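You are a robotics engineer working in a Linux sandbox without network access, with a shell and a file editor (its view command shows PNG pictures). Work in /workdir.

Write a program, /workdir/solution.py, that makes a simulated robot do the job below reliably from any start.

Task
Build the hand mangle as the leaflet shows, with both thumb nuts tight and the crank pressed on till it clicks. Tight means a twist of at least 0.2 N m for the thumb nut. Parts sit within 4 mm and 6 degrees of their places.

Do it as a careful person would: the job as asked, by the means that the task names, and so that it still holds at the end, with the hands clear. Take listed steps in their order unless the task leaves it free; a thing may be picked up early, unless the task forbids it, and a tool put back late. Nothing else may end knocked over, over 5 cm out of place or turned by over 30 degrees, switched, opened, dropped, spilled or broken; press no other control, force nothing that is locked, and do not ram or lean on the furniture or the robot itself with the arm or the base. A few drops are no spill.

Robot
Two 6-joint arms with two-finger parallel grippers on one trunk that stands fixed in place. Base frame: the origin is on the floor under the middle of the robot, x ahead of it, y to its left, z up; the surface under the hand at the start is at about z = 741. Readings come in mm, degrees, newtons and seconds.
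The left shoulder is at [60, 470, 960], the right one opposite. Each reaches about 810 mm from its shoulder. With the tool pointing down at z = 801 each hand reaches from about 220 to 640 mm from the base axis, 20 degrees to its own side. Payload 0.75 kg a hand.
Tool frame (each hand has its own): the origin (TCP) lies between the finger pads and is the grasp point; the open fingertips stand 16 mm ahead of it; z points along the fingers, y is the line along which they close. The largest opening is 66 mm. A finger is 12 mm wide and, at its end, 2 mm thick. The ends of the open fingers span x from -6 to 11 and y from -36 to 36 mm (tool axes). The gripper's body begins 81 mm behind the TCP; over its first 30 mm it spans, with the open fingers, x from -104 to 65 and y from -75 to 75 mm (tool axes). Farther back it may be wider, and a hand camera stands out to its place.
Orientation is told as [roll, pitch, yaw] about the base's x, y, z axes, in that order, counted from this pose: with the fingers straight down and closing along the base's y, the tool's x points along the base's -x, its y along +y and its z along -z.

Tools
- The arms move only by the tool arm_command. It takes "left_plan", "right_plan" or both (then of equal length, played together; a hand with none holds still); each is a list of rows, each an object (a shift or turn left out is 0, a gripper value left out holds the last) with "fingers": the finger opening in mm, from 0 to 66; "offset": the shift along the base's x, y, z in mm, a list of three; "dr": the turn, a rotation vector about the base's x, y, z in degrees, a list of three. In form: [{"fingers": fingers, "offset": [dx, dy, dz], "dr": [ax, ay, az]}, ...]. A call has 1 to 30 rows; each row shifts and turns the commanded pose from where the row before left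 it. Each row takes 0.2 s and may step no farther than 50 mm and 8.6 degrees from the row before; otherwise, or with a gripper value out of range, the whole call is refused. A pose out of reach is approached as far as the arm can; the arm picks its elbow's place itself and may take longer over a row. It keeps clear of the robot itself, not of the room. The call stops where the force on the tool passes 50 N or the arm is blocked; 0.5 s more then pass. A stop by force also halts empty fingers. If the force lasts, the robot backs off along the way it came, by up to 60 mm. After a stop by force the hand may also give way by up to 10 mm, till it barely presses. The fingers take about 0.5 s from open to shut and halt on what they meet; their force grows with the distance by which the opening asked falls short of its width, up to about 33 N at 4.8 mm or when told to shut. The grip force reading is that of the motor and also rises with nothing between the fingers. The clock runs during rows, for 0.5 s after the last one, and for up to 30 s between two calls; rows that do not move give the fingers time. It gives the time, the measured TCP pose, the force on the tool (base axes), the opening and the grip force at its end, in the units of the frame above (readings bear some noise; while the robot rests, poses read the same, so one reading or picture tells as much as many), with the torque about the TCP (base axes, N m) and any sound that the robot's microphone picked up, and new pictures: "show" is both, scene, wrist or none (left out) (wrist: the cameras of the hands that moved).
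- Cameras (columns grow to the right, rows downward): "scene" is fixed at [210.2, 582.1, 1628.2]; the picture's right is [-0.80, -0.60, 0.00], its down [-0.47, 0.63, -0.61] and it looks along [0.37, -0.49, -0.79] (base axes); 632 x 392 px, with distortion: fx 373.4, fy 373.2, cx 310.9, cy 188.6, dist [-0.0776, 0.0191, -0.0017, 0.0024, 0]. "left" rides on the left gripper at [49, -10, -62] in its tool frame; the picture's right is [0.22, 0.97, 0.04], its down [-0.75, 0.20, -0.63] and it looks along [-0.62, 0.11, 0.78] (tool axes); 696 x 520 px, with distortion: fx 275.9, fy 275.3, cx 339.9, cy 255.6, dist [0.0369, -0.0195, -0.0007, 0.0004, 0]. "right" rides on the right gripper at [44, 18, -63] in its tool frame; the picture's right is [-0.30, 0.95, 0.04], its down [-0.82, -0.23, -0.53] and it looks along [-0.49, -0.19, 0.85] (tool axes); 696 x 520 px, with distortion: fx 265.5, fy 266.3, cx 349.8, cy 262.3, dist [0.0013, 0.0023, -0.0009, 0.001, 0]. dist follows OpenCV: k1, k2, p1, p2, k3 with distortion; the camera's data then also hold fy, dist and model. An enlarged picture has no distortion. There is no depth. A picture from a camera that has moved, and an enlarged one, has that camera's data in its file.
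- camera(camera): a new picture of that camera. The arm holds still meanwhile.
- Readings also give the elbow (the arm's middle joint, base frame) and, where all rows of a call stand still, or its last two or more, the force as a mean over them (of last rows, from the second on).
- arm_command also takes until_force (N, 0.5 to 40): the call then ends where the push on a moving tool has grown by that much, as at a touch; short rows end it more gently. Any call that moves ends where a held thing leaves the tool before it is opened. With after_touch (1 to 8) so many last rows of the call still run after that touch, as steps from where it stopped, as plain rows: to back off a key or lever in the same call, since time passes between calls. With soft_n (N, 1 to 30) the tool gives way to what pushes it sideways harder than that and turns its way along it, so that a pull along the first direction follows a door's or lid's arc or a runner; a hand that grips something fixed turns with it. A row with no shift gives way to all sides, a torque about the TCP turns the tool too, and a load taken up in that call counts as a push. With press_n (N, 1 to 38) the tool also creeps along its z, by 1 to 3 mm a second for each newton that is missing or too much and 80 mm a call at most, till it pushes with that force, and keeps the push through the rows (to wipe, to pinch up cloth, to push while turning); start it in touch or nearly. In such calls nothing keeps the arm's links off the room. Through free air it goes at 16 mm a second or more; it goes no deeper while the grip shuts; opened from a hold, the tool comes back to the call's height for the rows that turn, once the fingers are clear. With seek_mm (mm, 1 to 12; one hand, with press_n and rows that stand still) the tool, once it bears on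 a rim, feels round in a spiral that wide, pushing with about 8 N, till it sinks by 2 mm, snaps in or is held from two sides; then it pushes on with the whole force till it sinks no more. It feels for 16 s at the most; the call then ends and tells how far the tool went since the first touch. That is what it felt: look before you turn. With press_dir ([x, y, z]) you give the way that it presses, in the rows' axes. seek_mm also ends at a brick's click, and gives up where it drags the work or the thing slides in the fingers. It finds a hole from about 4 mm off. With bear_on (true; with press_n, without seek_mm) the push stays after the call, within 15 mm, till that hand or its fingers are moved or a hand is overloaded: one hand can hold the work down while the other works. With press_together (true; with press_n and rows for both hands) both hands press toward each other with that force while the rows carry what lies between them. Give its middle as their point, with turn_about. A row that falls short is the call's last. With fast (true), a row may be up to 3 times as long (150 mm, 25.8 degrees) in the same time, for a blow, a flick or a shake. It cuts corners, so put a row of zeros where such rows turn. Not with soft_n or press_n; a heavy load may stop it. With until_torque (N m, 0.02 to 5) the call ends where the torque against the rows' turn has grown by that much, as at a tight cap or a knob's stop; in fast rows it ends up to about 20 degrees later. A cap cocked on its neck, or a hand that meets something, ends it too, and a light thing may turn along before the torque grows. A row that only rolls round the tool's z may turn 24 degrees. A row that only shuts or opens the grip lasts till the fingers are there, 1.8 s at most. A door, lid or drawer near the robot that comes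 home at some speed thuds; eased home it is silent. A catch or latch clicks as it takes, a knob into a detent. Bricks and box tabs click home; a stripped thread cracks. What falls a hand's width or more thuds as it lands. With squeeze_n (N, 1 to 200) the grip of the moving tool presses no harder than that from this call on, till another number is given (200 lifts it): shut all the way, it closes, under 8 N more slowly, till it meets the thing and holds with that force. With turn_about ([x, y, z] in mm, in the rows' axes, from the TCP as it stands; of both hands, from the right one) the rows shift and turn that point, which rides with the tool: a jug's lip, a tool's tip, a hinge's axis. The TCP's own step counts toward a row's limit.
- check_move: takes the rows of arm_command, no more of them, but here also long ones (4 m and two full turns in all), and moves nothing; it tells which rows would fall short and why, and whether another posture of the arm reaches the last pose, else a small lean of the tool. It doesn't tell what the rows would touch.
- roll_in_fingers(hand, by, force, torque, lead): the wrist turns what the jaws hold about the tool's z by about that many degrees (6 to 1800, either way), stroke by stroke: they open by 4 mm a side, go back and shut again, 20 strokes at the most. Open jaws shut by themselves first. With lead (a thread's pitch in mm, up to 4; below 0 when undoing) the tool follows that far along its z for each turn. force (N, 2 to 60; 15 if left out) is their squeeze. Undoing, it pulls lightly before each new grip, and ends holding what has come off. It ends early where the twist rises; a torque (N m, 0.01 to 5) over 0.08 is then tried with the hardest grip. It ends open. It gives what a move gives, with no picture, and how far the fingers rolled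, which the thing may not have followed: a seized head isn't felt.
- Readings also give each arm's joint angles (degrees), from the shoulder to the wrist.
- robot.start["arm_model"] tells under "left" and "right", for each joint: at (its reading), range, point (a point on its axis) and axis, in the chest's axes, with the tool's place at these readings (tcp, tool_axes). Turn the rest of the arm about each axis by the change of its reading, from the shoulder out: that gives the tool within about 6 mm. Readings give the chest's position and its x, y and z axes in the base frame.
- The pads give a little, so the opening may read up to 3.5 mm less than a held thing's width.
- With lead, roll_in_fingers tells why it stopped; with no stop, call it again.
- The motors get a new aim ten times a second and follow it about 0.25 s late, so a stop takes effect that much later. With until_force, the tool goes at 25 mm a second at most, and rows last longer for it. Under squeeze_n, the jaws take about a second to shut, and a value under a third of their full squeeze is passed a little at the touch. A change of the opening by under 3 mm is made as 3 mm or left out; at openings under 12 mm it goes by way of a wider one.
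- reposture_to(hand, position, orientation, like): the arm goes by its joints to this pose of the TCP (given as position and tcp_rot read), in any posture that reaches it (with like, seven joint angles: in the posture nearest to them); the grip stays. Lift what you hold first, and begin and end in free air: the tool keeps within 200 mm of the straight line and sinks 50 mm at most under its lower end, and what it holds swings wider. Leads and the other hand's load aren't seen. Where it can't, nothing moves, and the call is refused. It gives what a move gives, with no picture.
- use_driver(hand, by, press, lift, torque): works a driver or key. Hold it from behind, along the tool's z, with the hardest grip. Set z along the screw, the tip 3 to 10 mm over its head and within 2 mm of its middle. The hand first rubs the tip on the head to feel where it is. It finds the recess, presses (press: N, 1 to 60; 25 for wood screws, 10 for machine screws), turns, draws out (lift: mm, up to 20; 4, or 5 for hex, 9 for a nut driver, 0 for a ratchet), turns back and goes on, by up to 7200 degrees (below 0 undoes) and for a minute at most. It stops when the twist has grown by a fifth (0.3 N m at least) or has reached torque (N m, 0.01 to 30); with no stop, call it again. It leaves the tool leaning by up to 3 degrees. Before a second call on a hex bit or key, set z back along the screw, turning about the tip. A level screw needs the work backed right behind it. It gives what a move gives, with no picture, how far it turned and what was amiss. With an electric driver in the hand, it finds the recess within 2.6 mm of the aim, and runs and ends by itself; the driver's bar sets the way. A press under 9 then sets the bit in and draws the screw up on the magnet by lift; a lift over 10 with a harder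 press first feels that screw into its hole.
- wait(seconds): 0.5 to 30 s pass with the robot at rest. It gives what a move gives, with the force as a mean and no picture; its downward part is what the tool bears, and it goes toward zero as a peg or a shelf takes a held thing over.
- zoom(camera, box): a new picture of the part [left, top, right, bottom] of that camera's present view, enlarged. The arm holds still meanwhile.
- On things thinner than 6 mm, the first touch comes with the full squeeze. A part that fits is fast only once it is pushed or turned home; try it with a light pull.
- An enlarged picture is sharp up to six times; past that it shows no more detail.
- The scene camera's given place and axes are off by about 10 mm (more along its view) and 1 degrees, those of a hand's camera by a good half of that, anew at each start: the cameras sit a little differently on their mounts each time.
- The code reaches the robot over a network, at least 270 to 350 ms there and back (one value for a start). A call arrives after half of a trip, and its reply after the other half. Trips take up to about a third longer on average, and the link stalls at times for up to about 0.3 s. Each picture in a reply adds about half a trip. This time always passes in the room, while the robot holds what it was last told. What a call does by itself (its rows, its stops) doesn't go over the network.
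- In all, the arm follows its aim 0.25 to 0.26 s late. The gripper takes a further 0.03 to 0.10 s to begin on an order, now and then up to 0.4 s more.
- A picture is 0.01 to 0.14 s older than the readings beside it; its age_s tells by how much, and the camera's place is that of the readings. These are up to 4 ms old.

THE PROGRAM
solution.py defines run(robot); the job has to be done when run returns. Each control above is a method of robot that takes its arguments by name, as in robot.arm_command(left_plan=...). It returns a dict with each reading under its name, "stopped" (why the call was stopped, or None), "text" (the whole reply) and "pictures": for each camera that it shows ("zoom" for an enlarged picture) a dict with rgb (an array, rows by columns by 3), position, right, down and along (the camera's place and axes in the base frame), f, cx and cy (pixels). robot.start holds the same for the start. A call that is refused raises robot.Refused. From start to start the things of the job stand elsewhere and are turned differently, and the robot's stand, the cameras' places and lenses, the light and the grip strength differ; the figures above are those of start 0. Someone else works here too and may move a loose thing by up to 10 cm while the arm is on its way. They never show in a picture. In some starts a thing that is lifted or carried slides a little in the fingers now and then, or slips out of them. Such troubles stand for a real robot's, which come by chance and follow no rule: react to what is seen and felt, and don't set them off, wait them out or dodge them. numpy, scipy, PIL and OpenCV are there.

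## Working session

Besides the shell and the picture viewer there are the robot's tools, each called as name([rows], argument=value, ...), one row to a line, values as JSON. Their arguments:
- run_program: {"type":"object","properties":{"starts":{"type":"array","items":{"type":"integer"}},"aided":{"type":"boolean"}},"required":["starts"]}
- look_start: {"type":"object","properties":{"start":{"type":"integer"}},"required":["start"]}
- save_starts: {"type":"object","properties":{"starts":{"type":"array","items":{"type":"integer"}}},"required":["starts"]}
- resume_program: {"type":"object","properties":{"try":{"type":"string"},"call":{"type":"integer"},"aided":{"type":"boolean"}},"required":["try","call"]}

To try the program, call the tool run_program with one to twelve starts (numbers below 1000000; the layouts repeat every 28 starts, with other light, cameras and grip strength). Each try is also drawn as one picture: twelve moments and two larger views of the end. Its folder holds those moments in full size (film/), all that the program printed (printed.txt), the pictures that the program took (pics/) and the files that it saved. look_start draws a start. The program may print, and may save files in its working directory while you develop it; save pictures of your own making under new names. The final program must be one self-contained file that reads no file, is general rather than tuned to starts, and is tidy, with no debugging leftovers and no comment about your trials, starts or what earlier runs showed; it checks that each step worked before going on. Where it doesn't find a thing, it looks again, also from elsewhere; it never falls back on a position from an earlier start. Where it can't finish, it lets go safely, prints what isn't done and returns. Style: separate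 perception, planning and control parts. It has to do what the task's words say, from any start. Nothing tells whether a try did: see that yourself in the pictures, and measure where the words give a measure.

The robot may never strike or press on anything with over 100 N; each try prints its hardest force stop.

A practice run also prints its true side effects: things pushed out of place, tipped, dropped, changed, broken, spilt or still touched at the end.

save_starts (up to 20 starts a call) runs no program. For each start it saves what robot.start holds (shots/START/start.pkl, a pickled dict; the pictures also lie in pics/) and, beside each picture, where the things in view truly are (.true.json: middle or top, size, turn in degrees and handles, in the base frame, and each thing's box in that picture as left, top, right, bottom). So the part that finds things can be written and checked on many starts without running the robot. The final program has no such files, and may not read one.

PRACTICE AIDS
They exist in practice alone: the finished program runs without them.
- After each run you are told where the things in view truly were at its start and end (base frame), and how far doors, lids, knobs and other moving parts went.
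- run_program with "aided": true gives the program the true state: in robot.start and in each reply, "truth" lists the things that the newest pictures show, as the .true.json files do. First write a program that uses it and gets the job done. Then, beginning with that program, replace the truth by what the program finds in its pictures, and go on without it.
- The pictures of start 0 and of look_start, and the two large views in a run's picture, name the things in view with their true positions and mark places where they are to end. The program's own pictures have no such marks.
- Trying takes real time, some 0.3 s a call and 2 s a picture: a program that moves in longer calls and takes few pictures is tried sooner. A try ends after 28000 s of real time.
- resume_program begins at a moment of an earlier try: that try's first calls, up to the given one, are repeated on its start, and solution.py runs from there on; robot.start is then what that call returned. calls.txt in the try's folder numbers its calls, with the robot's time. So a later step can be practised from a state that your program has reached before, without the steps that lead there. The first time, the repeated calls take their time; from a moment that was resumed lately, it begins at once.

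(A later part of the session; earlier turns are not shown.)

```bash
cd /workdir; cat src/f3_route.py src/i_job.py src/e_detect.py
```

```text
# =============================================================================
# Planning: routes through free air
# =============================================================================

def stride(linkage, postures):
    """The length of each step between postures, in mm, with turns counted at the rate that the arm allows."""
    tools = linkage.tool(np.asarray(postures))
    cosine = ((tools[1:, :3, :3] * tools[:-1, :3, :3]).sum((1, 2)) - 1) / 2
    return np.maximum(norm(np.diff(tools[:, :3, 3], axis=0), axis=1), np.arccos(np.clip(cosine, -1, 1)) * 50 / (8.6 * DEG))


def joint_line(a, b, hump=0.0):
    """Postures from a to b, with the shoulder raised by the hump half way."""
    shares = np.linspace(0, 1, int((np.abs(b - a) @ (600, 500, 400, 250, 250, 200) + 600 * hump) / 35) + 2)[:, None]
    return a + shares * (b - a) - hump * np.sin(np.pi * shares) * np.eye(6)[1]


def plan_route(scene, hand, start, end):
    """Postures that lead from one to another well clear of things, one for each row of a command."""
    unseen = [] if scene.things else [Solid(corners((200, -800, 0), (1000, 800, scene.level + 220)))]
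    room, balls = Room(scene, hand.held, extra=scene.other(hand).solids + unseen), hand.bulk()
    heavy = bool(hand.held) and hand.held.kind in ROLLERS

    def gaps(postures):
        return np.minimum(*room.clearance(hand, hand.tool_at(postures), balls))

    least = min(5.0, gaps(np.array([start, end])).min() - 1.5)
    stiffest = min(0.2, Linkage.slack(np.array([start, end])).min() - 0.05)

    def cost(postures):
        if Linkage.slack(postures).min() < stiffest:
            return np.inf
        risk = 1 + 40 * shortfall(gaps(postures), Room.FAR, least)
        overload = np.interp(hand.linkage.burden(postures[1:], hand.held.kind.mass), (0.92, 0.94, 0.96), (0, 0.02, 0.5)) if heavy else 0
        hoisting = np.sum(overload * np.maximum(-np.diff(postures[:, 1]), 0))
        return (stride(hand.linkage, postures) + 1e-6) @ np.maximum(risk[1:], risk[:-1]) + 1e5 * hoisting

    def exits(q):
        tool = hand.tool_at(q)
        inward = unit((hand.linkage.shoulder - tool[:3, 3]) * (1, 1, 0))
        ways = [q[None]] + [joint_line(q, q - angle * DEG * np.eye(6)[1]) for angle in (10, 20, 35)]
        slants = [unit(steepness * Z - X) for steepness in (0, 1, 4) if heavy]
        for way, length in itertools.product((Z, -tool[:3, 2], unit(Z + inward), inward, *slants), (20, 50, 120, 200)[not heavy:]):
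            ways.append(hand.posture(np.array([shift(*way * step) @ tool for step in np.linspace(0, length, length // 20 + 1)])))
        return [(price, way) for price, way in zip(map(cost, ways), ways) if np.isfinite(price)]

    options = []
    for (out_cost, out), (in_cost, into), hump in itertools.product(exits(start), exits(end), np.array([0, 12, 25, 40]) * DEG):
        between = joint_line(out[-1], into[-1], hump)
        options.append((out_cost + in_cost + stride(hand.linkage, between).sum(), out_cost + in_cost, out, between, into))
    best, route = np.inf, None
    for bound, ends, out, between, into in sorted(options, key=lambda option: option[0]):
        if bound > best - 100:
            break
        total = ends + cost(between)
        if total < best:
            best, route = total, np.r_[out, between, into[::-1]]
    if route is None:
        raise Trouble(f'the {hand.name} arm finds no free route')
    pace = np.clip(2 * gaps(route), 16, 45)
    times = stride(hand.linkage, route) / np.minimum(pace[1:], pace[:-1])
    ticks = np.r_[0, np.cumsum(np.maximum(times, np.abs(np.diff(route[:, 2])) / (0.14 * (route[1:, 2] - 10 * DEG))))]
    rows = np.linspace(0, ticks[-1], int(ticks[-1]) + 2)[1:]
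    return np.transpose([np.interp(rows, ticks, angles) for angles in route.T])


def plan_vantage(scene, shot, tool, points):
    """A pose near this one from which the camera sees the points past the held part, as this picture shows that."""
    hand = shot.hand
    steps = np.array([(far * np.cos(angle), far * np.sin(angle), up)
                      for far, angle, up in itertools.product((25, 45, 70), np.arange(12) * np.pi / 6, (0, 30))])
    tools = np.array([shift(*step) @ tool for step in steps])
    then = hand.tool_at(shot.reading)
    held = hand.held.kind.shape.placed(then @ hand.held.local)
    seen = [shot.shows(apply(then @ inverse(T), points), held).mean() for T in tools]
    gaps = np.minimum(*Room(scene, hand.held).clearance(hand, tools, hand.bulk()))
    costs = norm(steps, axis=1) / 300 - seen + shortfall(gaps, 15, 7) + shortfall(Linkage.slack(hand.posture(tools)), 1.5, 0.8)
    return tools[costs.argmin()] if np.isfinite(costs.min()) else tool


def plan_views(scene, hand, thing, distance, count):
    """Poses from which a hand's camera sees a thing from some distance, from sides as different as can be."""
    if not count:
        return []
    tools = np.array([leaning(0, 0, 0, *angles) for angles in itertools.product(range(0, 360, 30), (10, 35, 60), range(0, 360, 45))])
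    rays = (tools @ hand.camera.local)[:, :3, :3] @ unit((0, -0.3, 1))
    eyes = thing.middle - distance * rays
    tools[:, :3, 3] = eyes - (tools @ hand.camera.local)[:, :3, 3]
    good = (Linkage.slack(hand.posture(tools)) > 0.6) & (lean_of(rays) < 55 * DEG)
    if good.any():
        good[good] = np.minimum(*Room(scene, hand.held).clearance(hand, tools[good], hand.bulk())) > 20
    screens, points = scene.bodies(thing), apply(thing.pose, thing.kind.shape.core)
    merits = np.array([1 - np.any([solid.hides(points, eye, -1) for solid in screens], 0).mean() for eye in eyes[good]])
    views, taken = [], [unit(thing.middle - hand.camera.pose[:3, 3])]
    for _ in range(min(count, good.sum())):
        best = (merits - (rays[good] @ np.transpose(taken)).max(1)).argmax()
        views.append(tools[good][best])
        taken.append(rays[good][best])
    return views
# =============================================================================
# The job
# =============================================================================

VIEWS = {'right': [(290, -490, 1070, -140, 5, 130), (450, -560, 1100, -180, 0, 90), (350, -100, 1070, -30, 35, 170),
                   (390, -140, 1060, -10, 30, -20), (440, 0, 1040, 100, 40, 150), (560, -170, 1100, 60, 30, 140),
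                   (520, -230, 1040, 110, 50, -160), (400, -270, 1050, 60, 50, -170), (340, -340, 1080, -80, 10, -170)],
         'left': [(500, 480, 1060, 110, 5, -150), (500, 140, 1040, 30, 40, 140), (380, 120, 1030, 60, 25, 170),
                  (350, 0, 1030, -30, 40, 0), (390, 130, 1050, -100, 45, -120), (480, 190, 1080, -90, 50, 170),
                  (290, 430, 1100, -80, 50, -110)]}


class Job:
    def __init__(self, robot):
        self.scene, self.steps, self.arms = Scene(robot.start), leaflet_steps(), {}
        for hand in self.scene.hands.values():
            self.arms[hand] = Arm(robot, self.scene, hand, self.arms.values())
        self.lost = True

    def arm_for(self, hand):
        """This hand's arm, with the other one out of its way."""
        for arm in self.arms.values():
            if arm.hand is not hand:
                arm.park()
        return self.arms[hand]

    def tour(self, hand):
        """Pictures of the whole table from a hand's camera."""
        arm, pictures = self.arm_for(hand), []
        arm.park()
        arm.fingers(WIDEST)
        for view in VIEWS[hand.name]:
            arm.travel(leaning(*view))
            pictures.append(arm.robot.camera(camera=hand.name)['pictures'][hand.name])
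        arm.park()
        return pictures

    def close_ups(self, things):
        """Pictures of some things from nearby and from several sides."""
        for hand, arm in self.arms.items():
            for thing in () if hand.held else things:
                for view in plan_views(self.scene, hand, thing, 160 + 0.8 * thing.kind.shape.radius, 3):
                    self.arm_for(hand).travel(view)
                    yield arm.snap()

    def survey(self):
        """Finds the base, the parts and the table; later on, finds again what has moved, and takes a closer look at that."""
        scene, first, shots = self.scene, len(self.scene.things) < 2, []
        for hand in reversed(self.arms):
            if not hand.held:
                pictures = self.tour(hand)
                if first:
                    hand.align_camera(pictures)
                shots += [Shot(hand, data) for data in pictures]
        if first:
            scene.explore(shots)
        doubtful = [] if first else scene.recheck(shots)
        shots += self.close_ups(doubtful + [scene.the(board) for board in BOARDS if scene.missing()])
        scene.find_anew(shots, [thing for thing in doubtful if thing.loose or not scene.stays(shots, thing)])
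        for thing in scene.things:
            thing.missed = False
        self.lost = False

    def carry(self, thing, *demands):
        """Takes a part and puts it down again, as the first carry of its plan says; returns False if there is no plan."""
        for _ in range(7):
            carries = plan_carries(self.scene, thing, *demands)
            if not carries:
                break
            arm = self.arm_for(carries[0].hand)
            try:
                if not thing.holder:
                    pick(arm, thing, carries[0])
                elif carries[0].stop.giver:
                    hand_over(arm, self.arms[carries[1].hand], thing, *carries[:2])
                else:
                    put(arm, thing, carries[0])
                    return True
            except Trouble:
                thing.failed_grips.append(carries[0].grip)
                raise
        if carries or thing.holder:
            raise Trouble(f'no hand gets a useful hold of the {thing.kind.name}')
        return False

    def pairs(self):
        """The empty seats in their order, each with the part that is to go there, or None."""
        pairs = []
        for step in self.steps:
            seats = [seat for seat in step if not self.scene.part_in(seat)]
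            parts = [thing for thing in self.scene.things if thing.kind is step[0].kind and thing.loose]
            pairs += zip(seats, sorted(parts, key=lambda thing: (not thing.holder, -thing.middle[1])) + [None, None])
        return pairs

    def lay_out(self, site, blocking=(), lanes=()):
        """Moves the blocking parts out of some lanes, and those that the mangle would wall in if it were built on this site."""
        scene, pairs = self.scene, [pair for pair in self.pairs() if pair[1]]
        for seat, thing in pairs:
            before = itertools.takewhile(lambda other: other is not seat, itertools.chain(*self.steps))
            built = BASE.shape.placed(site) + [solid for other in before for solid in other.kind.shape.placed(site @ other.place)]
            bare = Room(scene, *(other for other in scene.things if other.kind not in FIXTURES), extra=built)
            later = Access(scene, thing, bare).cost
            if thing in blocking or (later > 4 and later > Access(scene, thing, Room(scene, thing)).cost + 3):
                self.carry(thing, seat_stops(site, seat), [*built, *lanes], bare)

    def make_room(self):
        """Slides the base into good reach."""
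        base = self.scene.the(BASE)
        site, blocking = plan_base_shift(self.scene)
        if not np.allclose(site, base.pose, atol=5):
            self.lay_out(site, blocking, [base_lane(base.pose, site)])
            slide_base(list(self.arms.values()), self.scene, site)

    def clear_way(self, thing):
        """Moves the parts that keep the hands from a thing."""
        scene = self.scene
        access = Access(scene, thing, Room(scene, *scene.lying()))
        blocking = [other for other in scene.lying() if other is not thing and access.barred_by(other.solids)]
        if not blocking:
            raise Lost(f'no hand can bring the {thing.kind.name} to its place')
        self.lay_out(scene.the(BASE).pose, blocking, [Solid(np.r_[access.balls[:, :3], corners(thing.middle - 50, thing.middle + 50)])])

    def fill(self, seat):
        """Brings a part into a seat unless there is one, and returns it."""
        for _ in range(7):
            if self.scene.part_in(seat):
                return self.scene.part_in(seat)
            thing = dict(self.pairs())[seat]
            if thing is None:
                raise Lost(f"the {seat.kind.name} isn't to be seen")
            if not self.carry(thing, seat_stops(self.scene.the(BASE).pose, seat)):
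                self.clear_way(thing)
        raise Trouble(f"the {seat.kind.name} doesn't get nearer to its place")

    def tighten(self, seat):
        nut = self.fill(seat)
        hand, stroke = plan_stroke(self.scene, nut)
        screw_down(self.arm_for(hand), nut, stroke)

    def hang(self, seat):
        crank = self.fill(seat)
        for near_enough in (3.5, 3.5, 3.5, 5, 10, 10, 10):
            if abs(swing_of(crank)) < near_enough * DEG:
                return
            carry, angle = plan_swing(self.scene, crank)
            swing(self.arm_for(carry.hand), crank, carry, angle)
        raise Trouble("the crank doesn't hang down")

    def free_hands(self, wholly):
        """Lets go of all but a carried part, and of that too if asked or if it isn't seen in the fingers."""
        for hand, arm in self.arms.items():
            if hand.emptied:
                self.scene.drop(hand)
            if arm.shut and not hand.held:
                let_go(arm, min(hand.opening + 14, WIDEST))
        for hand, arm in self.arms.items():
            if hand.held and (wholly or self.scene.observe(arm.snap(), hand.held)):
                self.lost = True
                lay_aside(self.arm_for(hand))

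    def attempt(self, action, *arguments, tries=7):
        """Does something, and after a trouble puts things right and tries again; returns whether it has worked."""
        for number in range(tries):
            try:
                self.free_hands(wholly=number % 2 == 0)
                if self.lost or any(thing.missed for thing in self.scene.things):
                    self.survey()
                action(*arguments)
                return True
            except (Trouble, np.linalg.LinAlgError) as trouble:
                print('Trouble:', trouble)
                self.lost |= isinstance(trouble, Lost)
        return False

    def build(self):
        """Goes through the leaflet's steps, as far as they can be done."""
        self.attempt(self.make_room, tries=6)
        for step in self.steps:
            self.attempt(lambda: self.lay_out(self.scene.the(BASE).pose), tries=2)
            if not all(self.attempt(self.fill, seat) for seat in step):
                return
            for seat in step:
                if seat.kind in (NUT, CRANK):
                    self.attempt(self.tighten if seat.kind is NUT else self.hang, seat, tries=4)

    def stand_clear(self):
        for action in (lambda: self.free_hands(wholly=True), *(arm.park for arm in self.arms.values())):
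            try:
                action()
            except Trouble as trouble:
                print('Trouble:', trouble)

    def undone(self):
        for seat in itertools.chain(*self.steps):
            part = self.scene.part_in(seat)
            if not part or (part.kind not in (POST, CRANK) and part.misfit > 2):
                yield f"a {seat.kind.name} isn't in its place"
            elif part.kind is NUT and not part.fast:
                yield "a thumb nut isn't tight"


def run(robot):
    job = Job(robot)
    try:
        job.build()
    finally:
        job.stand_clear()
        undone = list(job.undone())
        print('Not done: ' + '; '.join(undone) if undone else 'The mangle is built.')
# =============================================================================
# Perception: finding things on the table
# =============================================================================

class EdgeField:
    """The edges of several pictures, carried into level slices of the space above a part of the table.

    An edge that really lies in a slice falls on the same cells from every picture, while all others smear out.
    """

    LEVEL = 4.0
    BINS = 12
    UPRIGHT = -1

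    def __init__(self, pictures, low, high, table, cell=2.5, known=(), images=None):
        self.low, self.table, self.cell = np.asarray(low, float), table, cell
        self.size = np.ceil(np.subtract(high, low) / cell).astype(int)
        self.pictures = pictures
        self.images = images or [self._directions(picture, picture.mask([*STAND, *known])) for picture in pictures]
        self._slices, self._layers = {}, {}

    def regridded(self, low, high, cell):
        return EdgeField(self.pictures, low, high, self.table, cell, images=self.images)

    def _directions(self, picture, mask):
        """For each pixel: its edge as a level one (two channels) and as an upright one, times its worth, and its worth."""
        strength, direction = picture.edges()
        x, y = np.meshgrid(*((np.arange(n, dtype=np.float32) - float(c)) / float(f)
                             for n, c, f in zip(picture.size, picture.centre, picture.focal)))
        R = picture.camera[:3, :3].astype(np.float32)
        cos, sin = np.cos(direction), np.sin(direction)
        nx, ny, nz = cv2.split(cv2.transform(cv2.merge([cos, sin, -cos * x - sin * y]), R))
        length = np.sqrt(1 + x ** 2 + y ** 2)
        steep = np.clip(-(R[2, 0] * x + R[2, 1] * y + R[2, 2]) / length, 0, 0.999)
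        sharpness = float(picture.focal[0] / (picture.eye[2] - self.table)) * steep * length
        worth = np.minimum(1.3 * sharpness, 1) ** 2 * steep * mask
        level = nx ** 2 + ny ** 2 + 1e-9
        channels = [(nx ** 2 - ny ** 2) / level, 2 * nx * ny / level, 1 - 2 * nz ** 2 / (level + nz ** 2) / (1 - steep ** 2)]
        blur = max(0.7, 0.5 * self.cell * float(np.median(sharpness[::8, ::8])))
        gain = np.hypot(1, blur / 1.3)
        image = cv2.merge([channel * strength * worth * float(gain) for channel in channels] + [worth])
        return (4000 * cv2.GaussianBlur(image, (0, 0), blur)).astype(np.int16)

    def _slice(self, level):
        if level not in self._slices:
            total = np.zeros((self.size[1], self.size[0], 4), np.float32)
            for picture, image in zip(self.pictures, self.images):
                corner = np.r_[self.low, self.table + level * self.LEVEL] - picture.eye
                homography = picture.lens @ picture.camera[:3, :3].T @ np.c_[self.cell * X, self.cell * Y, corner]
                total += cv2.warpPerspective(image, homography, tuple(self.size), flags=cv2.INTER_LINEAR | cv2.WARP_INVERSE_MAP)
            mean = total[..., :3] / (total[..., 3:] + 0.05 * total[..., 3].max() + 1e-6)
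            self._slices[level] = np.rint(200 * mean).astype(np.int16)
        return self._slices[level]

    def _layer(self, level, direction):
        if (level, direction) not in self._layers:
            angle = 2 * np.pi * direction / self.BINS
            mix = Z if direction == self.UPRIGHT else np.r_[-np.cos(angle), -np.sin(angle), 0]
            self._layers[level, direction] = np.clip(cv2.transform(self._slice(level), mix[None]), -30, 100)
        return self._layers[level, direction]

    @staticmethod
    def _template(shape, rest, most):
        """Points and directions of a resting shape's edges, the denser the more often they are seen from above."""
        rows = shape.edges(apply(inverse(rest), (0, 0, 1e4)))
        points, along = apply(rest, rows[:, :3]), rows[:, 3:6] @ rest[:3, :3].T
        solids = shape.placed(rest)
        eyes = [(250 * np.cos(angle), 250 * np.sin(angle), 500) for angle in (np.arange(8) + 0.5) * np.pi / 4]
        seen = np.mean([~np.any([solid.hides(points, eye, -0.25) for solid in solids], 0) for eye in eyes], 0)
        density = np.cumsum(seen ** 2 * rows[:, 6])
        keep = np.searchsorted(density, (np.arange(most) + 0.5) / most * density[-1])
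        return points[keep], along[keep]

    def scan(self, shape, rest, span, heights=(0,), count=1, taken=(), near=None):
        """The best places of a resting shape, as pairs of score and pose.

        It is turned within the span, lies in no taken solid, and within near (a centre and a radius) if that is given.
        """
        points, along = self._template(shape, rest, int(np.clip(2.5 * shape.radius, 60, 160)))
        reach = norm(points[:, :2], axis=1).max()
        yaws = np.linspace(0, span, int(span * reach / (1.3 * self.cell)) + 1, endpoint=False)
        choices = list(itertools.product(heights, yaws))
        columns, rows = self.size
        best, chosen = np.zeros((rows, columns), np.int16), np.zeros((rows, columns), np.int16)
        for number, (height, yaw) in enumerate(choices):
            cells = np.rint(apply(upright(0, 0, height, yaw), points) / (self.cell, self.cell, self.LEVEL)).astype(int)
            bins = np.rint((np.arctan2(along[:, 1], along[:, 0]) + yaw) * self.BINS / np.pi).astype(int) % self.BINS
            bins[np.abs(along[:, 2]) > 0.7] = self.UPRIGHT
            score = np.zeros_like(best)
            for (i, j, level), direction in zip(cells.tolist(), bins.tolist()):
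                if abs(i) < columns and abs(j) < rows:
                    score[max(-j, 0):rows - max(j, 0), max(-i, 0):columns - max(i, 0)] += \
                        self._layer(level, direction)[max(j, 0):rows + min(j, 0), max(i, 0):columns + min(i, 0)]
            np.copyto(chosen, number, where=score > best)
            np.maximum(best, score, out=best)
        for solid in taken:
            cv2.fillConvexPoly(best, cv2.convexHull(np.rint((solid.vertices[:, :2] - self.low) / self.cell).astype(np.int32)), 0)
        if near:
            best[norm(self.low + self.cell * np.indices(self.size).T - near[0][:2], axis=2) > near[1]] = 0
        self._layers.clear()
        self._slices = {level: edges for level, edges in self._slices.items() if level < 16}
        places = []
        for _ in range(count):
            _, score, _, cell = cv2.minMaxLoc(best)
            height, yaw = choices[chosen[cell[::-1]]]
            places.append((score / (100 * len(points)), upright(*(self.low + self.cell * np.array(cell)), self.table + height, yaw) @ rest))
            cv2.circle(best, cell, int(min(0.7 * shape.radius, 24) / self.cell), -1, -1)
        return places
```

```bash
cd /workdir; cat src/b2_parts.py; cat dev/hl.py; ls runs/053_start44 | grep -v "^look" | head -40
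```

```text
# =============================================================================
# Model of the mangle
#
# The base's frame has x to the right and y to the back, as seen from the feed
# side, and its origin in the middle of its underside.
# =============================================================================

POST_X, POST_Y, POST_TOP, AXLE_Y = 117.0, 33.5, 207.0, 5.5
BOARD, PEG, GROOVE = 6.0, 14.0, 6.35


def base_shape():
    shape = Shape().block((-149.5, -64.5, 1), (149.5, 64.5, 11.5))
    for side in (-1, 1):
        shape.rod((-146, side * 62.5, 9.5), (146, side * 62.5, 9.5), 2.5, sides=0.6, ends=(0, 0), solid=False)
        shape.rod((side * 147.5, -61, 9.5), (side * 147.5, 61, 9.5), 2.5, sides=0.6, ends=(0, 0), solid=False)
        pedestal, pillar, rib = side * POST_X, side * 55, AXLE_Y + side * 31.5
        shape.box((pedestal - 16.85, -14.8, 12), (pedestal + 16.85, 52.7, 44))
        shape.rectangle((pedestal, POST_Y, 44), 7.3, 7.3, 2)
        shape.block((pillar - 7.5, -58.3, 12), (pillar + 7.5, -41.7, 84))
        for x, y in itertools.product((pillar - 6, pillar + 6), (-56.8, -43.2)):
            shape.rod((x, y, 14), (x, y, 82), 2, sides=0.5, ends=(0, 0), solid=False)
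        shape.rod((pillar, -50, 84), (pillar, -50, 95), 4, ends=(0.5, 0)).circle((pillar, -50, 97), Z, 2.8, 2)
        shape.box((side * 78.5 - 1.5, -14, 12), (side * 78.5 + 1.5, 26, 17), 0.4, 0, 0.4)
        shape.box((-30, rib - 1.5, 12), (30, rib + 1.5, 17), 0.4, 0, 0.4)
    return shape


def pan_shape():
    def rim(half_x, half_y, radius, z):
        return [(sx * (half_x - radius) + radius * np.cos(angle), sy * (half_y - radius) + radius * np.sin(angle), z)
                for k, (sx, sy) in enumerate([(1, 1), (-1, 1), (-1, -1), (1, -1)])
                for angle in (k + np.arange(4) / 3) * np.pi / 2]

    shape = Shape().path(rim(75, 28, 4, 19.5), closed=True).path(rim(73.7, 26.7, 2.7, 19.5), 0.5, closed=True)
    shape.path(rim(74.5, 27.5, 4, 1), closed=True).block((-73, -26, 0), (73, 26, 1.5))
    for side in (-1, 1):
        shape.block((-72, side * 27 - 0.8, 1), (72, side * 27 + 0.8, 19))
        shape.block((side * 74 - 0.8, -25, 1), (side * 74 + 0.8, 25, 19))
    return shape


def post_shape():
    shape = Shape().box((-7, -7, 2.5), (7, 7, 172)).rectangle((0, 0, 0), 5.2, 5.2, 0.5).rectangle((0, 0, 175), 5.65, 5.65)
    shape.block((-5.2, -5.2, 0), (5.2, 5.2, 175)).rod((0, 0, 175), (0, 0, 192), 4, ends=(0, 0))
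    return shape.rod((0, 0, 192), (0, 0, 195), 4, 3, ends=(0, 2))


def bearing_shape(height, grooves):
    """The origin is under the square hole; grooves names the faces that have one by their heights."""
    shape, groove, radius = Shape(), AXLE_Y - POST_Y, GROOVE
    shape.block((-15, -46, 0), (15, groove - radius, height)).block((-15, groove + radius, 0), (15, 18, height))
    shape.block((-15, -46, radius * (0 in grooves)), (15, 18, height - radius * (height in grooves)))
    for z, inward in ((0, 1), (height, -1)):
        shape.rectangle((0, 0, z), 7.75, 7.75, 2)
        spans = [(-46, groove - radius), (groove + radius, 18)] if z in grooves else [(-46, 18)]
        for near, far in spans:
            shape.rectangle((0, (near + far) / 2, z), 15, (far - near) / 2)
        for x in (-15, 15):
            arc = [(x, groove + radius * np.cos(a), z + inward * radius * np.sin(a)) for a in np.linspace(0, np.pi, 9)]
            shape.path(arc, z in grooves)
    for x, y in itertools.product((-15, 15), (-46, 18)):
        shape.path([(x, y, 0), (x, y, height)])
    return shape


def roller_shape(right_end):
    shape = Shape().rod((-84.5, 0, 0), (84.5, 0, 0), 22, sides=0.6)
    for side, end in ((-1, 134), (1, right_end)):
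        shape.rod((side * 84.5, 0, 0), (side * 100, 0, 0), 9)
        shape.rod((side * 100, 0, 0), (side * (end - 1), 0, 0), 6, sides=1.5, ends=(0.5, 1.5))
    return shape


def spring_shape():
    shape = Shape().rod((0, 0, 1), (0, 0, 27), 14, sides=0.7)
    return shape.circle((0, 0, 27.5), Z, 11.5).circle((0, 0, 0.5), Z, 11.5).block((-1, -1, 0), (1, 1, 28))


def bar_shape():
    shape = Shape().box((-135, -14, 0), (135, 14, 14))
    for x, z in itertools.product((-POST_X, POST_X), (0, 14)):
        shape.rectangle((x, 0, z), 8, 8, 2)
    return shape


def shelf_shape():
    shape = Shape().box((-70, -24, 0), (70, 24, 15))
    for x, z in itertools.product((-55, 55), (0, 15)):
        shape.circle((x, 0, z), Z, 4.85, 2)
    return shape


def washer_shape():
    shape = Shape().rod((0, 0, 0.5), (0, 0, 3.5), 13).block((-1, -1, 0), (1, 1, 4))
    return shape.circle((0, 0, 3.7), Z, 4.7).circle((0, 0, 0.3), Z, 4.7)


def nut_shape():
    shape = Shape().rod((0, 0, 6.7), (0, 0, 17), 13.9, ends=(1, 0)).rod((0, 0, 0), (0, 0, 18), 9, ends=(0.7, 0))
    return shape.circle((0, 0, 18), Z, 13.2).circle((0, 0, 18), Z, 4.8, 1.5).circle((0, 0, 0), Z, 4.8, 1.5)


def crank_shape():
    """The origin is in the mouth of the socket, x runs along the hub, and the arm hangs down."""
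    shape = Shape().rod((0, 0, 0), (21.7, 0, 0), 12).box((14.7, -6.6, -65), (21.2, 6.6, -10), top=0)
    shape.rod((21.2, 0, -57.5), (50, 0, -57.5), 7, 9.7, ends=(1, 0))
    return shape.rod((50, 0, -57.5), (66.2, 0, -57.5), 9.7, 7.2, ends=(0, 1))


def left_board_shape():
    return Shape().box((-140, -165, 0), (140, 165, BOARD), sides=0, foot=0.5)


def right_board_shape():
    shape = Shape().box((-130, -165, 0), (130, 165, BOARD), 0.6, 0, 0.3).box((88, 118, BOARD), (102, 142, 20))
    for x in (-100, -35):
        shape.box((x - 16, 114, BOARD), (x + 16, 146, 32))
    for x in (30, 95):
        shape.rod((x, -75, BOARD), (x, -75, PEG), 6, sides=0, ends=(0, 0))
    return shape


def leaflet_shape():
    sheet = [(-210, 0, 0), (210, 0, 0), (210, 128, 271), (-210, 128, 271)]
    return Shape().path(sheet, closed=True).body(sheet + [(-210, 200, 0), (210, 200, 0)])


def table_shape():
    """The origin is in the middle of the front edge; the second body is the corner that the washing tub takes up."""
    shape = Shape().path([(-598, 500, 0), (-598, 0, 0), (598, 0, 0), (598, 500, 0)])
    return shape.block((-598, 0, -100), (598, 700, 0)).block((-650, 385, 0), (-300, 700, 140))


@dataclass
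class Pinch:
    """A way to hold a part: the fingers close along the axis, their tips some depth beyond the point and maybe aside of it.

    Where the camera then sees only a corner of the part, that may seem higher than it is, by the blur.
    """
    point: tuple
    axis: np.ndarray
    width: float
    depth: float
    cost: float = 0.0
    aside: float = 0.0
    blur: float = 0.0


@dataclass(eq=False)
class Kind:
    """What is known of a kind of thing.

    colour is its brightness, red against green, and blue against green: logarithms, with the base's paint as zero.
    downs are the directions that can point down as it rests, the usual one first.
    likenesses are the turns after which it looks nearly the same, and mark is a piece that tells them apart.
    notches are points at which a pad could wedge, and waist lies between the two hands as it is handed over.
    least_match is how well its edges have to match a picture for it to count as seen.
    """
    name: str
    shape: Shape
    colour: tuple = None
    mass: float = 0.0
    downs: tuple = (-Z,)
    symmetries: tuple = (np.eye(4),)
    pinches: tuple = ()
    likenesses: tuple = ()
    mark: Shape = None
    notches: tuple = ()
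    waist: tuple = None
    least_match: float = 0.5

    def shown_by(self, fit):
        return fit.match > self.least_match

    def rest(self, down):
        """The pose in which it rests over the origin."""
        T = pose(rotation=Rotation.align_vectors([-Z], [unit(down)])[0].as_matrix())
        points = apply(T, self.shape.vertices)
        return shift(*-(points.min(0) + points.max(0))[:2] / 2, -points[:, 2].min()) @ T

    def span(self, down):
        """The turn after which it looks the same, resting that way."""
        return 2 * np.pi / sum(angle_between(S[:3, :3] @ down, down) < 0.01 for S in self.symmetries)

    @cached_property
    def axle(self):
        """The axis about which it is round, or zeros."""
        return unit(rotation_vector(self.symmetries[1])) if len(self.symmetries) >= 24 else np.zeros(3)

    def alike(self, T, near):
        """Of the poses that look the same as T, the one that is turned least against another."""
        return max((T @ S for S in self.symmetries), key=lambda option: (option[:3, :3] * near[:3, :3]).sum())

    @cached_property
    def grips(self):
        """A pinch for each family of grips, and the tool's pose in the part's frame by family and symmetry."""
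        pinches, poses = [], []
        for pinch, side, angle in itertools.product(self.pinches, (1, -1), np.arange(0, 360, 7.5) * DEG):
            u, v = across(pinch.axis)
            ahead = np.cos(angle) * u + np.sin(angle) * v
            axes = np.c_[np.cross(side * pinch.axis, ahead), side * pinch.axis, ahead]
            grip = pose(pinch.point, axes) @ shift(pinch.aside - PAD_MIDDLE, 0, pinch.depth - FINGERTIP)
            if any(abs(apply(inverse(grip), notch)[0] - PAD_MIDDLE) < 4 and apply(inverse(grip), notch)[2] < FINGERTIP + 2 for notch in self.notches):
                continue
            if not poses or np.abs(np.array(poses) - grip).max((2, 3)).min() > 1e-3:
                pinches.append(pinch)
                poses.append(np.array(self.symmetries) @ grip)
        return pinches, np.array(poses)


def repeats(axis, count, flip=None, height=0.0):
    """The symmetries of a thing that repeats round an axis, and may also be turned over about another at some height."""
    turns = [turn(axis, 2 * np.pi * k / count) for k in range(count)]
    return turns if flip is None else turns + [T @ turn(flip, np.pi, height * Z) for T in turns]


def bearing_kind(name, height, grooves, colour):
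    pinches = [Pinch((0, y, height - 10), X, 30, 4, cost) for y, cost in ((-28, 0.1), (-36, 0.1), (-14, 0.1))]
    pinches += [Pinch((0, -38, height - 7), X, 30, 2, 1), Pinch((0, 7, height - 10), X, 30, 4, 2),
                Pinch((0, -14, 10), X, 30, 4, 1), Pinch((0, -14, height / 2), Z, height, 6, 2)]
    middle, rolls = np.array([0, -14, height / 2]), range(0, 360 // len(grooves), 90 if abs(height - 30) < 5 else 180)
    likenesses = [turn(Y, roll * DEG, middle) @ turn(Z, yaw, middle) for roll in rolls for yaw in (0, np.pi)][1:] + [turn(Z, np.pi)]
    mark = Shape()
    for y in (AXLE_Y - POST_Y - GROOVE, AXLE_Y - POST_Y + GROOVE):
        mark.path([(-13, y, grooves[-1]), (13, y, grooves[-1])])
    return Kind(name, bearing_shape(height, grooves), colour, 0.001 * height, (-Z, Z, X, -X, Y, -Y),
                repeats(Z, 1, Y if len(grooves) == 2 else None, height / 2), pinches, likenesses, mark,
                [(0, AXLE_Y - POST_Y, z) for z in grooves], (0, -14, height - 10))


TABLE = Kind('table', table_shape())
LEAFLET = Kind('leaflet', leaflet_shape())
LEFT_BOARD = Kind('left board', left_board_shape(), symmetries=repeats(Z, 2))
RIGHT_BOARD = Kind('right board', right_board_shape())
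BOARDS = (RIGHT_BOARD, LEFT_BOARD)
FLOORS = (TABLE, *BOARDS)
FIXTURES = (LEAFLET, *FLOORS)
BASE = Kind('base', base_shape(), (0, 0, 0), pinches=[Pinch((x, y, 33), X, 33.7, 5, 2 - y / 14) for x in (-POST_X, POST_X) for y in (-4, 12, 28)])
FLAT = (BASE, *FIXTURES)
PAN = Kind('drip pan', pan_shape(), (-0.15, 0.29, 0.02), 0.05, (-Z, Z, Y), repeats(Z, 2),
           [Pinch((0, 0, 14), Y, 56, 4), Pinch((74.3, 0, 16), X, 2, 4, 11, blur=3.5)])
POST = Kind('square post', post_shape(), (-0.2, 0.38, -0.14), 0.1, (-Z, X), repeats(Z, 4),
            [Pinch((0, 0, z), X, 14, 8, cost) for z, cost in ((160, 0.5), (130, 0.2), (100, 0))] + [Pinch((0, 0, 110), X, 14, 3, 2)],
            waist=(0, 0, 130))
BEECH = bearing_kind('beech bearing', 33, (33,), (0.05, 0.46, -0.27))
RED = bearing_kind('red bearing', 44, (0, 44), (-0.55, 1.02, -0.07))
BLACK = bearing_kind('black bearing', 23, (0,), (-0.55, 0.27, 0.08))
LONG_ROLLER = Kind('long axle roller', roller_shape(162), (0.5, 0.28, 0), 0.53, (-Z,), repeats(X, 24),
                   [Pinch((x, 0, 0), Y, 44, 10, abs(x) / 8) for x in (-15, 0, 15)],
                   [turn(Z, np.pi)], Shape().rod((138, 0, 0), (161, 0, 0), 6, ends=(0, 1)))
SHORT_ROLLER = Kind('short axle roller', roller_shape(134), (0.5, 0.28, 0), 0.5, (-Z,), repeats(X, 24, Z),
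                    [Pinch((x, 0, 0), Y, 44, 10, x / 8) for x in (0, 15)])
ROLLERS = (LONG_ROLLER, SHORT_ROLLER)
SPRING = Kind('pressure spring', spring_shape(), (-0.17, 0.3, 0.06), 0.02, (-Z, X), repeats(Z, 24, X, 14),
              [Pinch((0, 0, 14), X, 28, 7)], least_match=0.38)
BAR = Kind('top bar', bar_shape(), (-0.15, -0.02, -0.01), 0.1, (-Z, Y), repeats(Z, 2, X, 7),
           [Pinch((x, 0, 7), Y, 28, 3, (x / 40) ** 2) for x in (0, 25, 50, 75)])
WASHER = Kind('washer', washer_shape(), (0.3, 0.42, -0.75), 0.01, (-Z,), repeats(Z, 24, X, 2),
              [Pinch((0, 0, 2), X, 26, 4), *(Pinch((0, 0, 2), X, 26, 1.5, 1 + abs(aside) / 4, aside) for aside in (0, -4.5, 4.5))])
NUT = Kind('thumb nut', nut_shape(), (-0.5, 0.27, 0.09), 0.02, (-Z, Z, X), repeats(Z, 24),
           [Pinch((0, 0, 12), X, 27, 5)], [turn(X, np.pi, 9 * Z)], Shape().circle((0, 0, 0), Z, 9), least_match=0.43)
SHELF = Kind('feed shelf', shelf_shape(), (0.3, 0.41, -0.23), 0.06, (-Z, Y), repeats(Z, 2, X, 7.5),
             [Pinch((x, 0, 8), Y, 48, 2, abs(x) / 40) for x in (-50, -25, 0, 25, 50)])
CRANK = Kind('crank', crank_shape(), (-0.25, 0.05, 0), 0.04, ((-0.03, -1, -0.07), (-0.03, 1, -0.07), (-0.96, 0, -0.27)),
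             pinches=[Pinch((18, 0, -28), X, 6.5, 5), Pinch((18, 0, -35), X, 6.5, 5, 1), Pinch((6, 0, 0), Z, 24, 4, 6),
                      *(Pinch((47, 0, -57.5), axis, 19, 5, 14) for axis in (Y, Z, unit(Y + Z), unit(Y - Z)))])
STOCK = [LEAFLET, *BOARDS, POST, POST, LONG_ROLLER, SHORT_ROLLER, BAR, PAN, SHELF, *2 * [RED, BEECH, BLACK, WASHER, NUT, SPRING], CRANK]


@dataclass(eq=False)
class Seat:
    """Where a part goes on the base, and the shift that would take it just clear of there.

    guide is the kind of part that it meets first. entries are the poses, against its place, in which it can be let go,
    and spare is how far short of them will do.
    """
    kind: Kind
    place: np.ndarray
    way: np.ndarray
    guide: Kind = None
    entries: tuple = (np.eye(4),)
    spare: float = 2.0


def leaflet_steps():
    """The seats of each step, in the leaflet's order."""
    def pair(kind, z, *entry):
        return [Seat(kind, shift(x, POST_Y, z), (POST_TOP + 1 - z) * Z, POST, *entry) for x in (-POST_X, POST_X)]

    def roller(kind, z, bearing):
        return [Seat(kind, shift(0, AXLE_Y, z), 9 * Z, bearing)]

    pan = Seat(PAN, shift(0, AXLE_Y, 12), 5 * Z, spare=1.3)
    posts = [Seat(POST, shift(x, POST_Y, 12), 32 * Z, spare=3) for x in (-POST_X, POST_X)]
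    bar = Seat(BAR, shift(0, POST_Y, 172.5), (POST_TOP - 171) * Z, POST)
    crank = Seat(CRANK, shift(149.5, AXLE_Y, 77.3), 13 * X, LONG_ROLLER, [turn(X, angle * DEG) for angle in range(-150, 181, 30)], 5)
    shelf = Seat(SHELF, shift(0, -50, 84), 13 * Z, None, [shift(z=4) @ turn(X, 12 * DEG)])
    return [[pan], posts, pair(BEECH, 44.5), roller(LONG_ROLLER, 77.3, BEECH), pair(RED, 77.5), roller(SHORT_ROLLER, 121.3, RED),
            pair(BLACK, 121.5), pair(SPRING, 144.5, [shift(z=2)], 6), [bar], pair(WASHER, 186.5, [shift(z=3)], 6),
            pair(NUT, 190.5, [shift(z=7)], 3.5), [crank], [shelf]]
from lib import *
import lib
exec(compile(open('/workdir/dev/harness.py').read(),'harness','exec'),lib.__dict__)
from lib import *
def rundir(r): return sorted(glob.glob('/workdir/runs/%s*'%r))[0]
calls.pkl
calls.txt
ck_0000.pkl
ck_0055.pkl
ck_0073.pkl
ck_0090.pkl
ck_0107.pkl
ck_0145.pkl
ck_0162.pkl
ck_0188.pkl
ck_0222.pkl
ck_0251.pkl
ck_0298.pkl
ck_0330.pkl
ck_0357.pkl
ck_0387.pkl
ck_0418.pkl
ck_0444.pkl
ck_0451.pkl
ck_0483.pkl
ck_0514.pkl
ck_0540.pkl
ck_0567.pkl
ck_0584.pkl
ck_0609.pkl
ck_0634.pkl
ck_0660.pkl
ck_0685.pkl
ck_0709.pkl
ck_0815.pkl
ck_0888.pkl
ck_0931.pkl
ck_0970.pkl
ck_1007.pkl
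ck_1050.pkl
ck_1093.pkl
ck_1130.pkl
ck_1174.pkl
ck_1192.pkl
ck_1229.pkl
```

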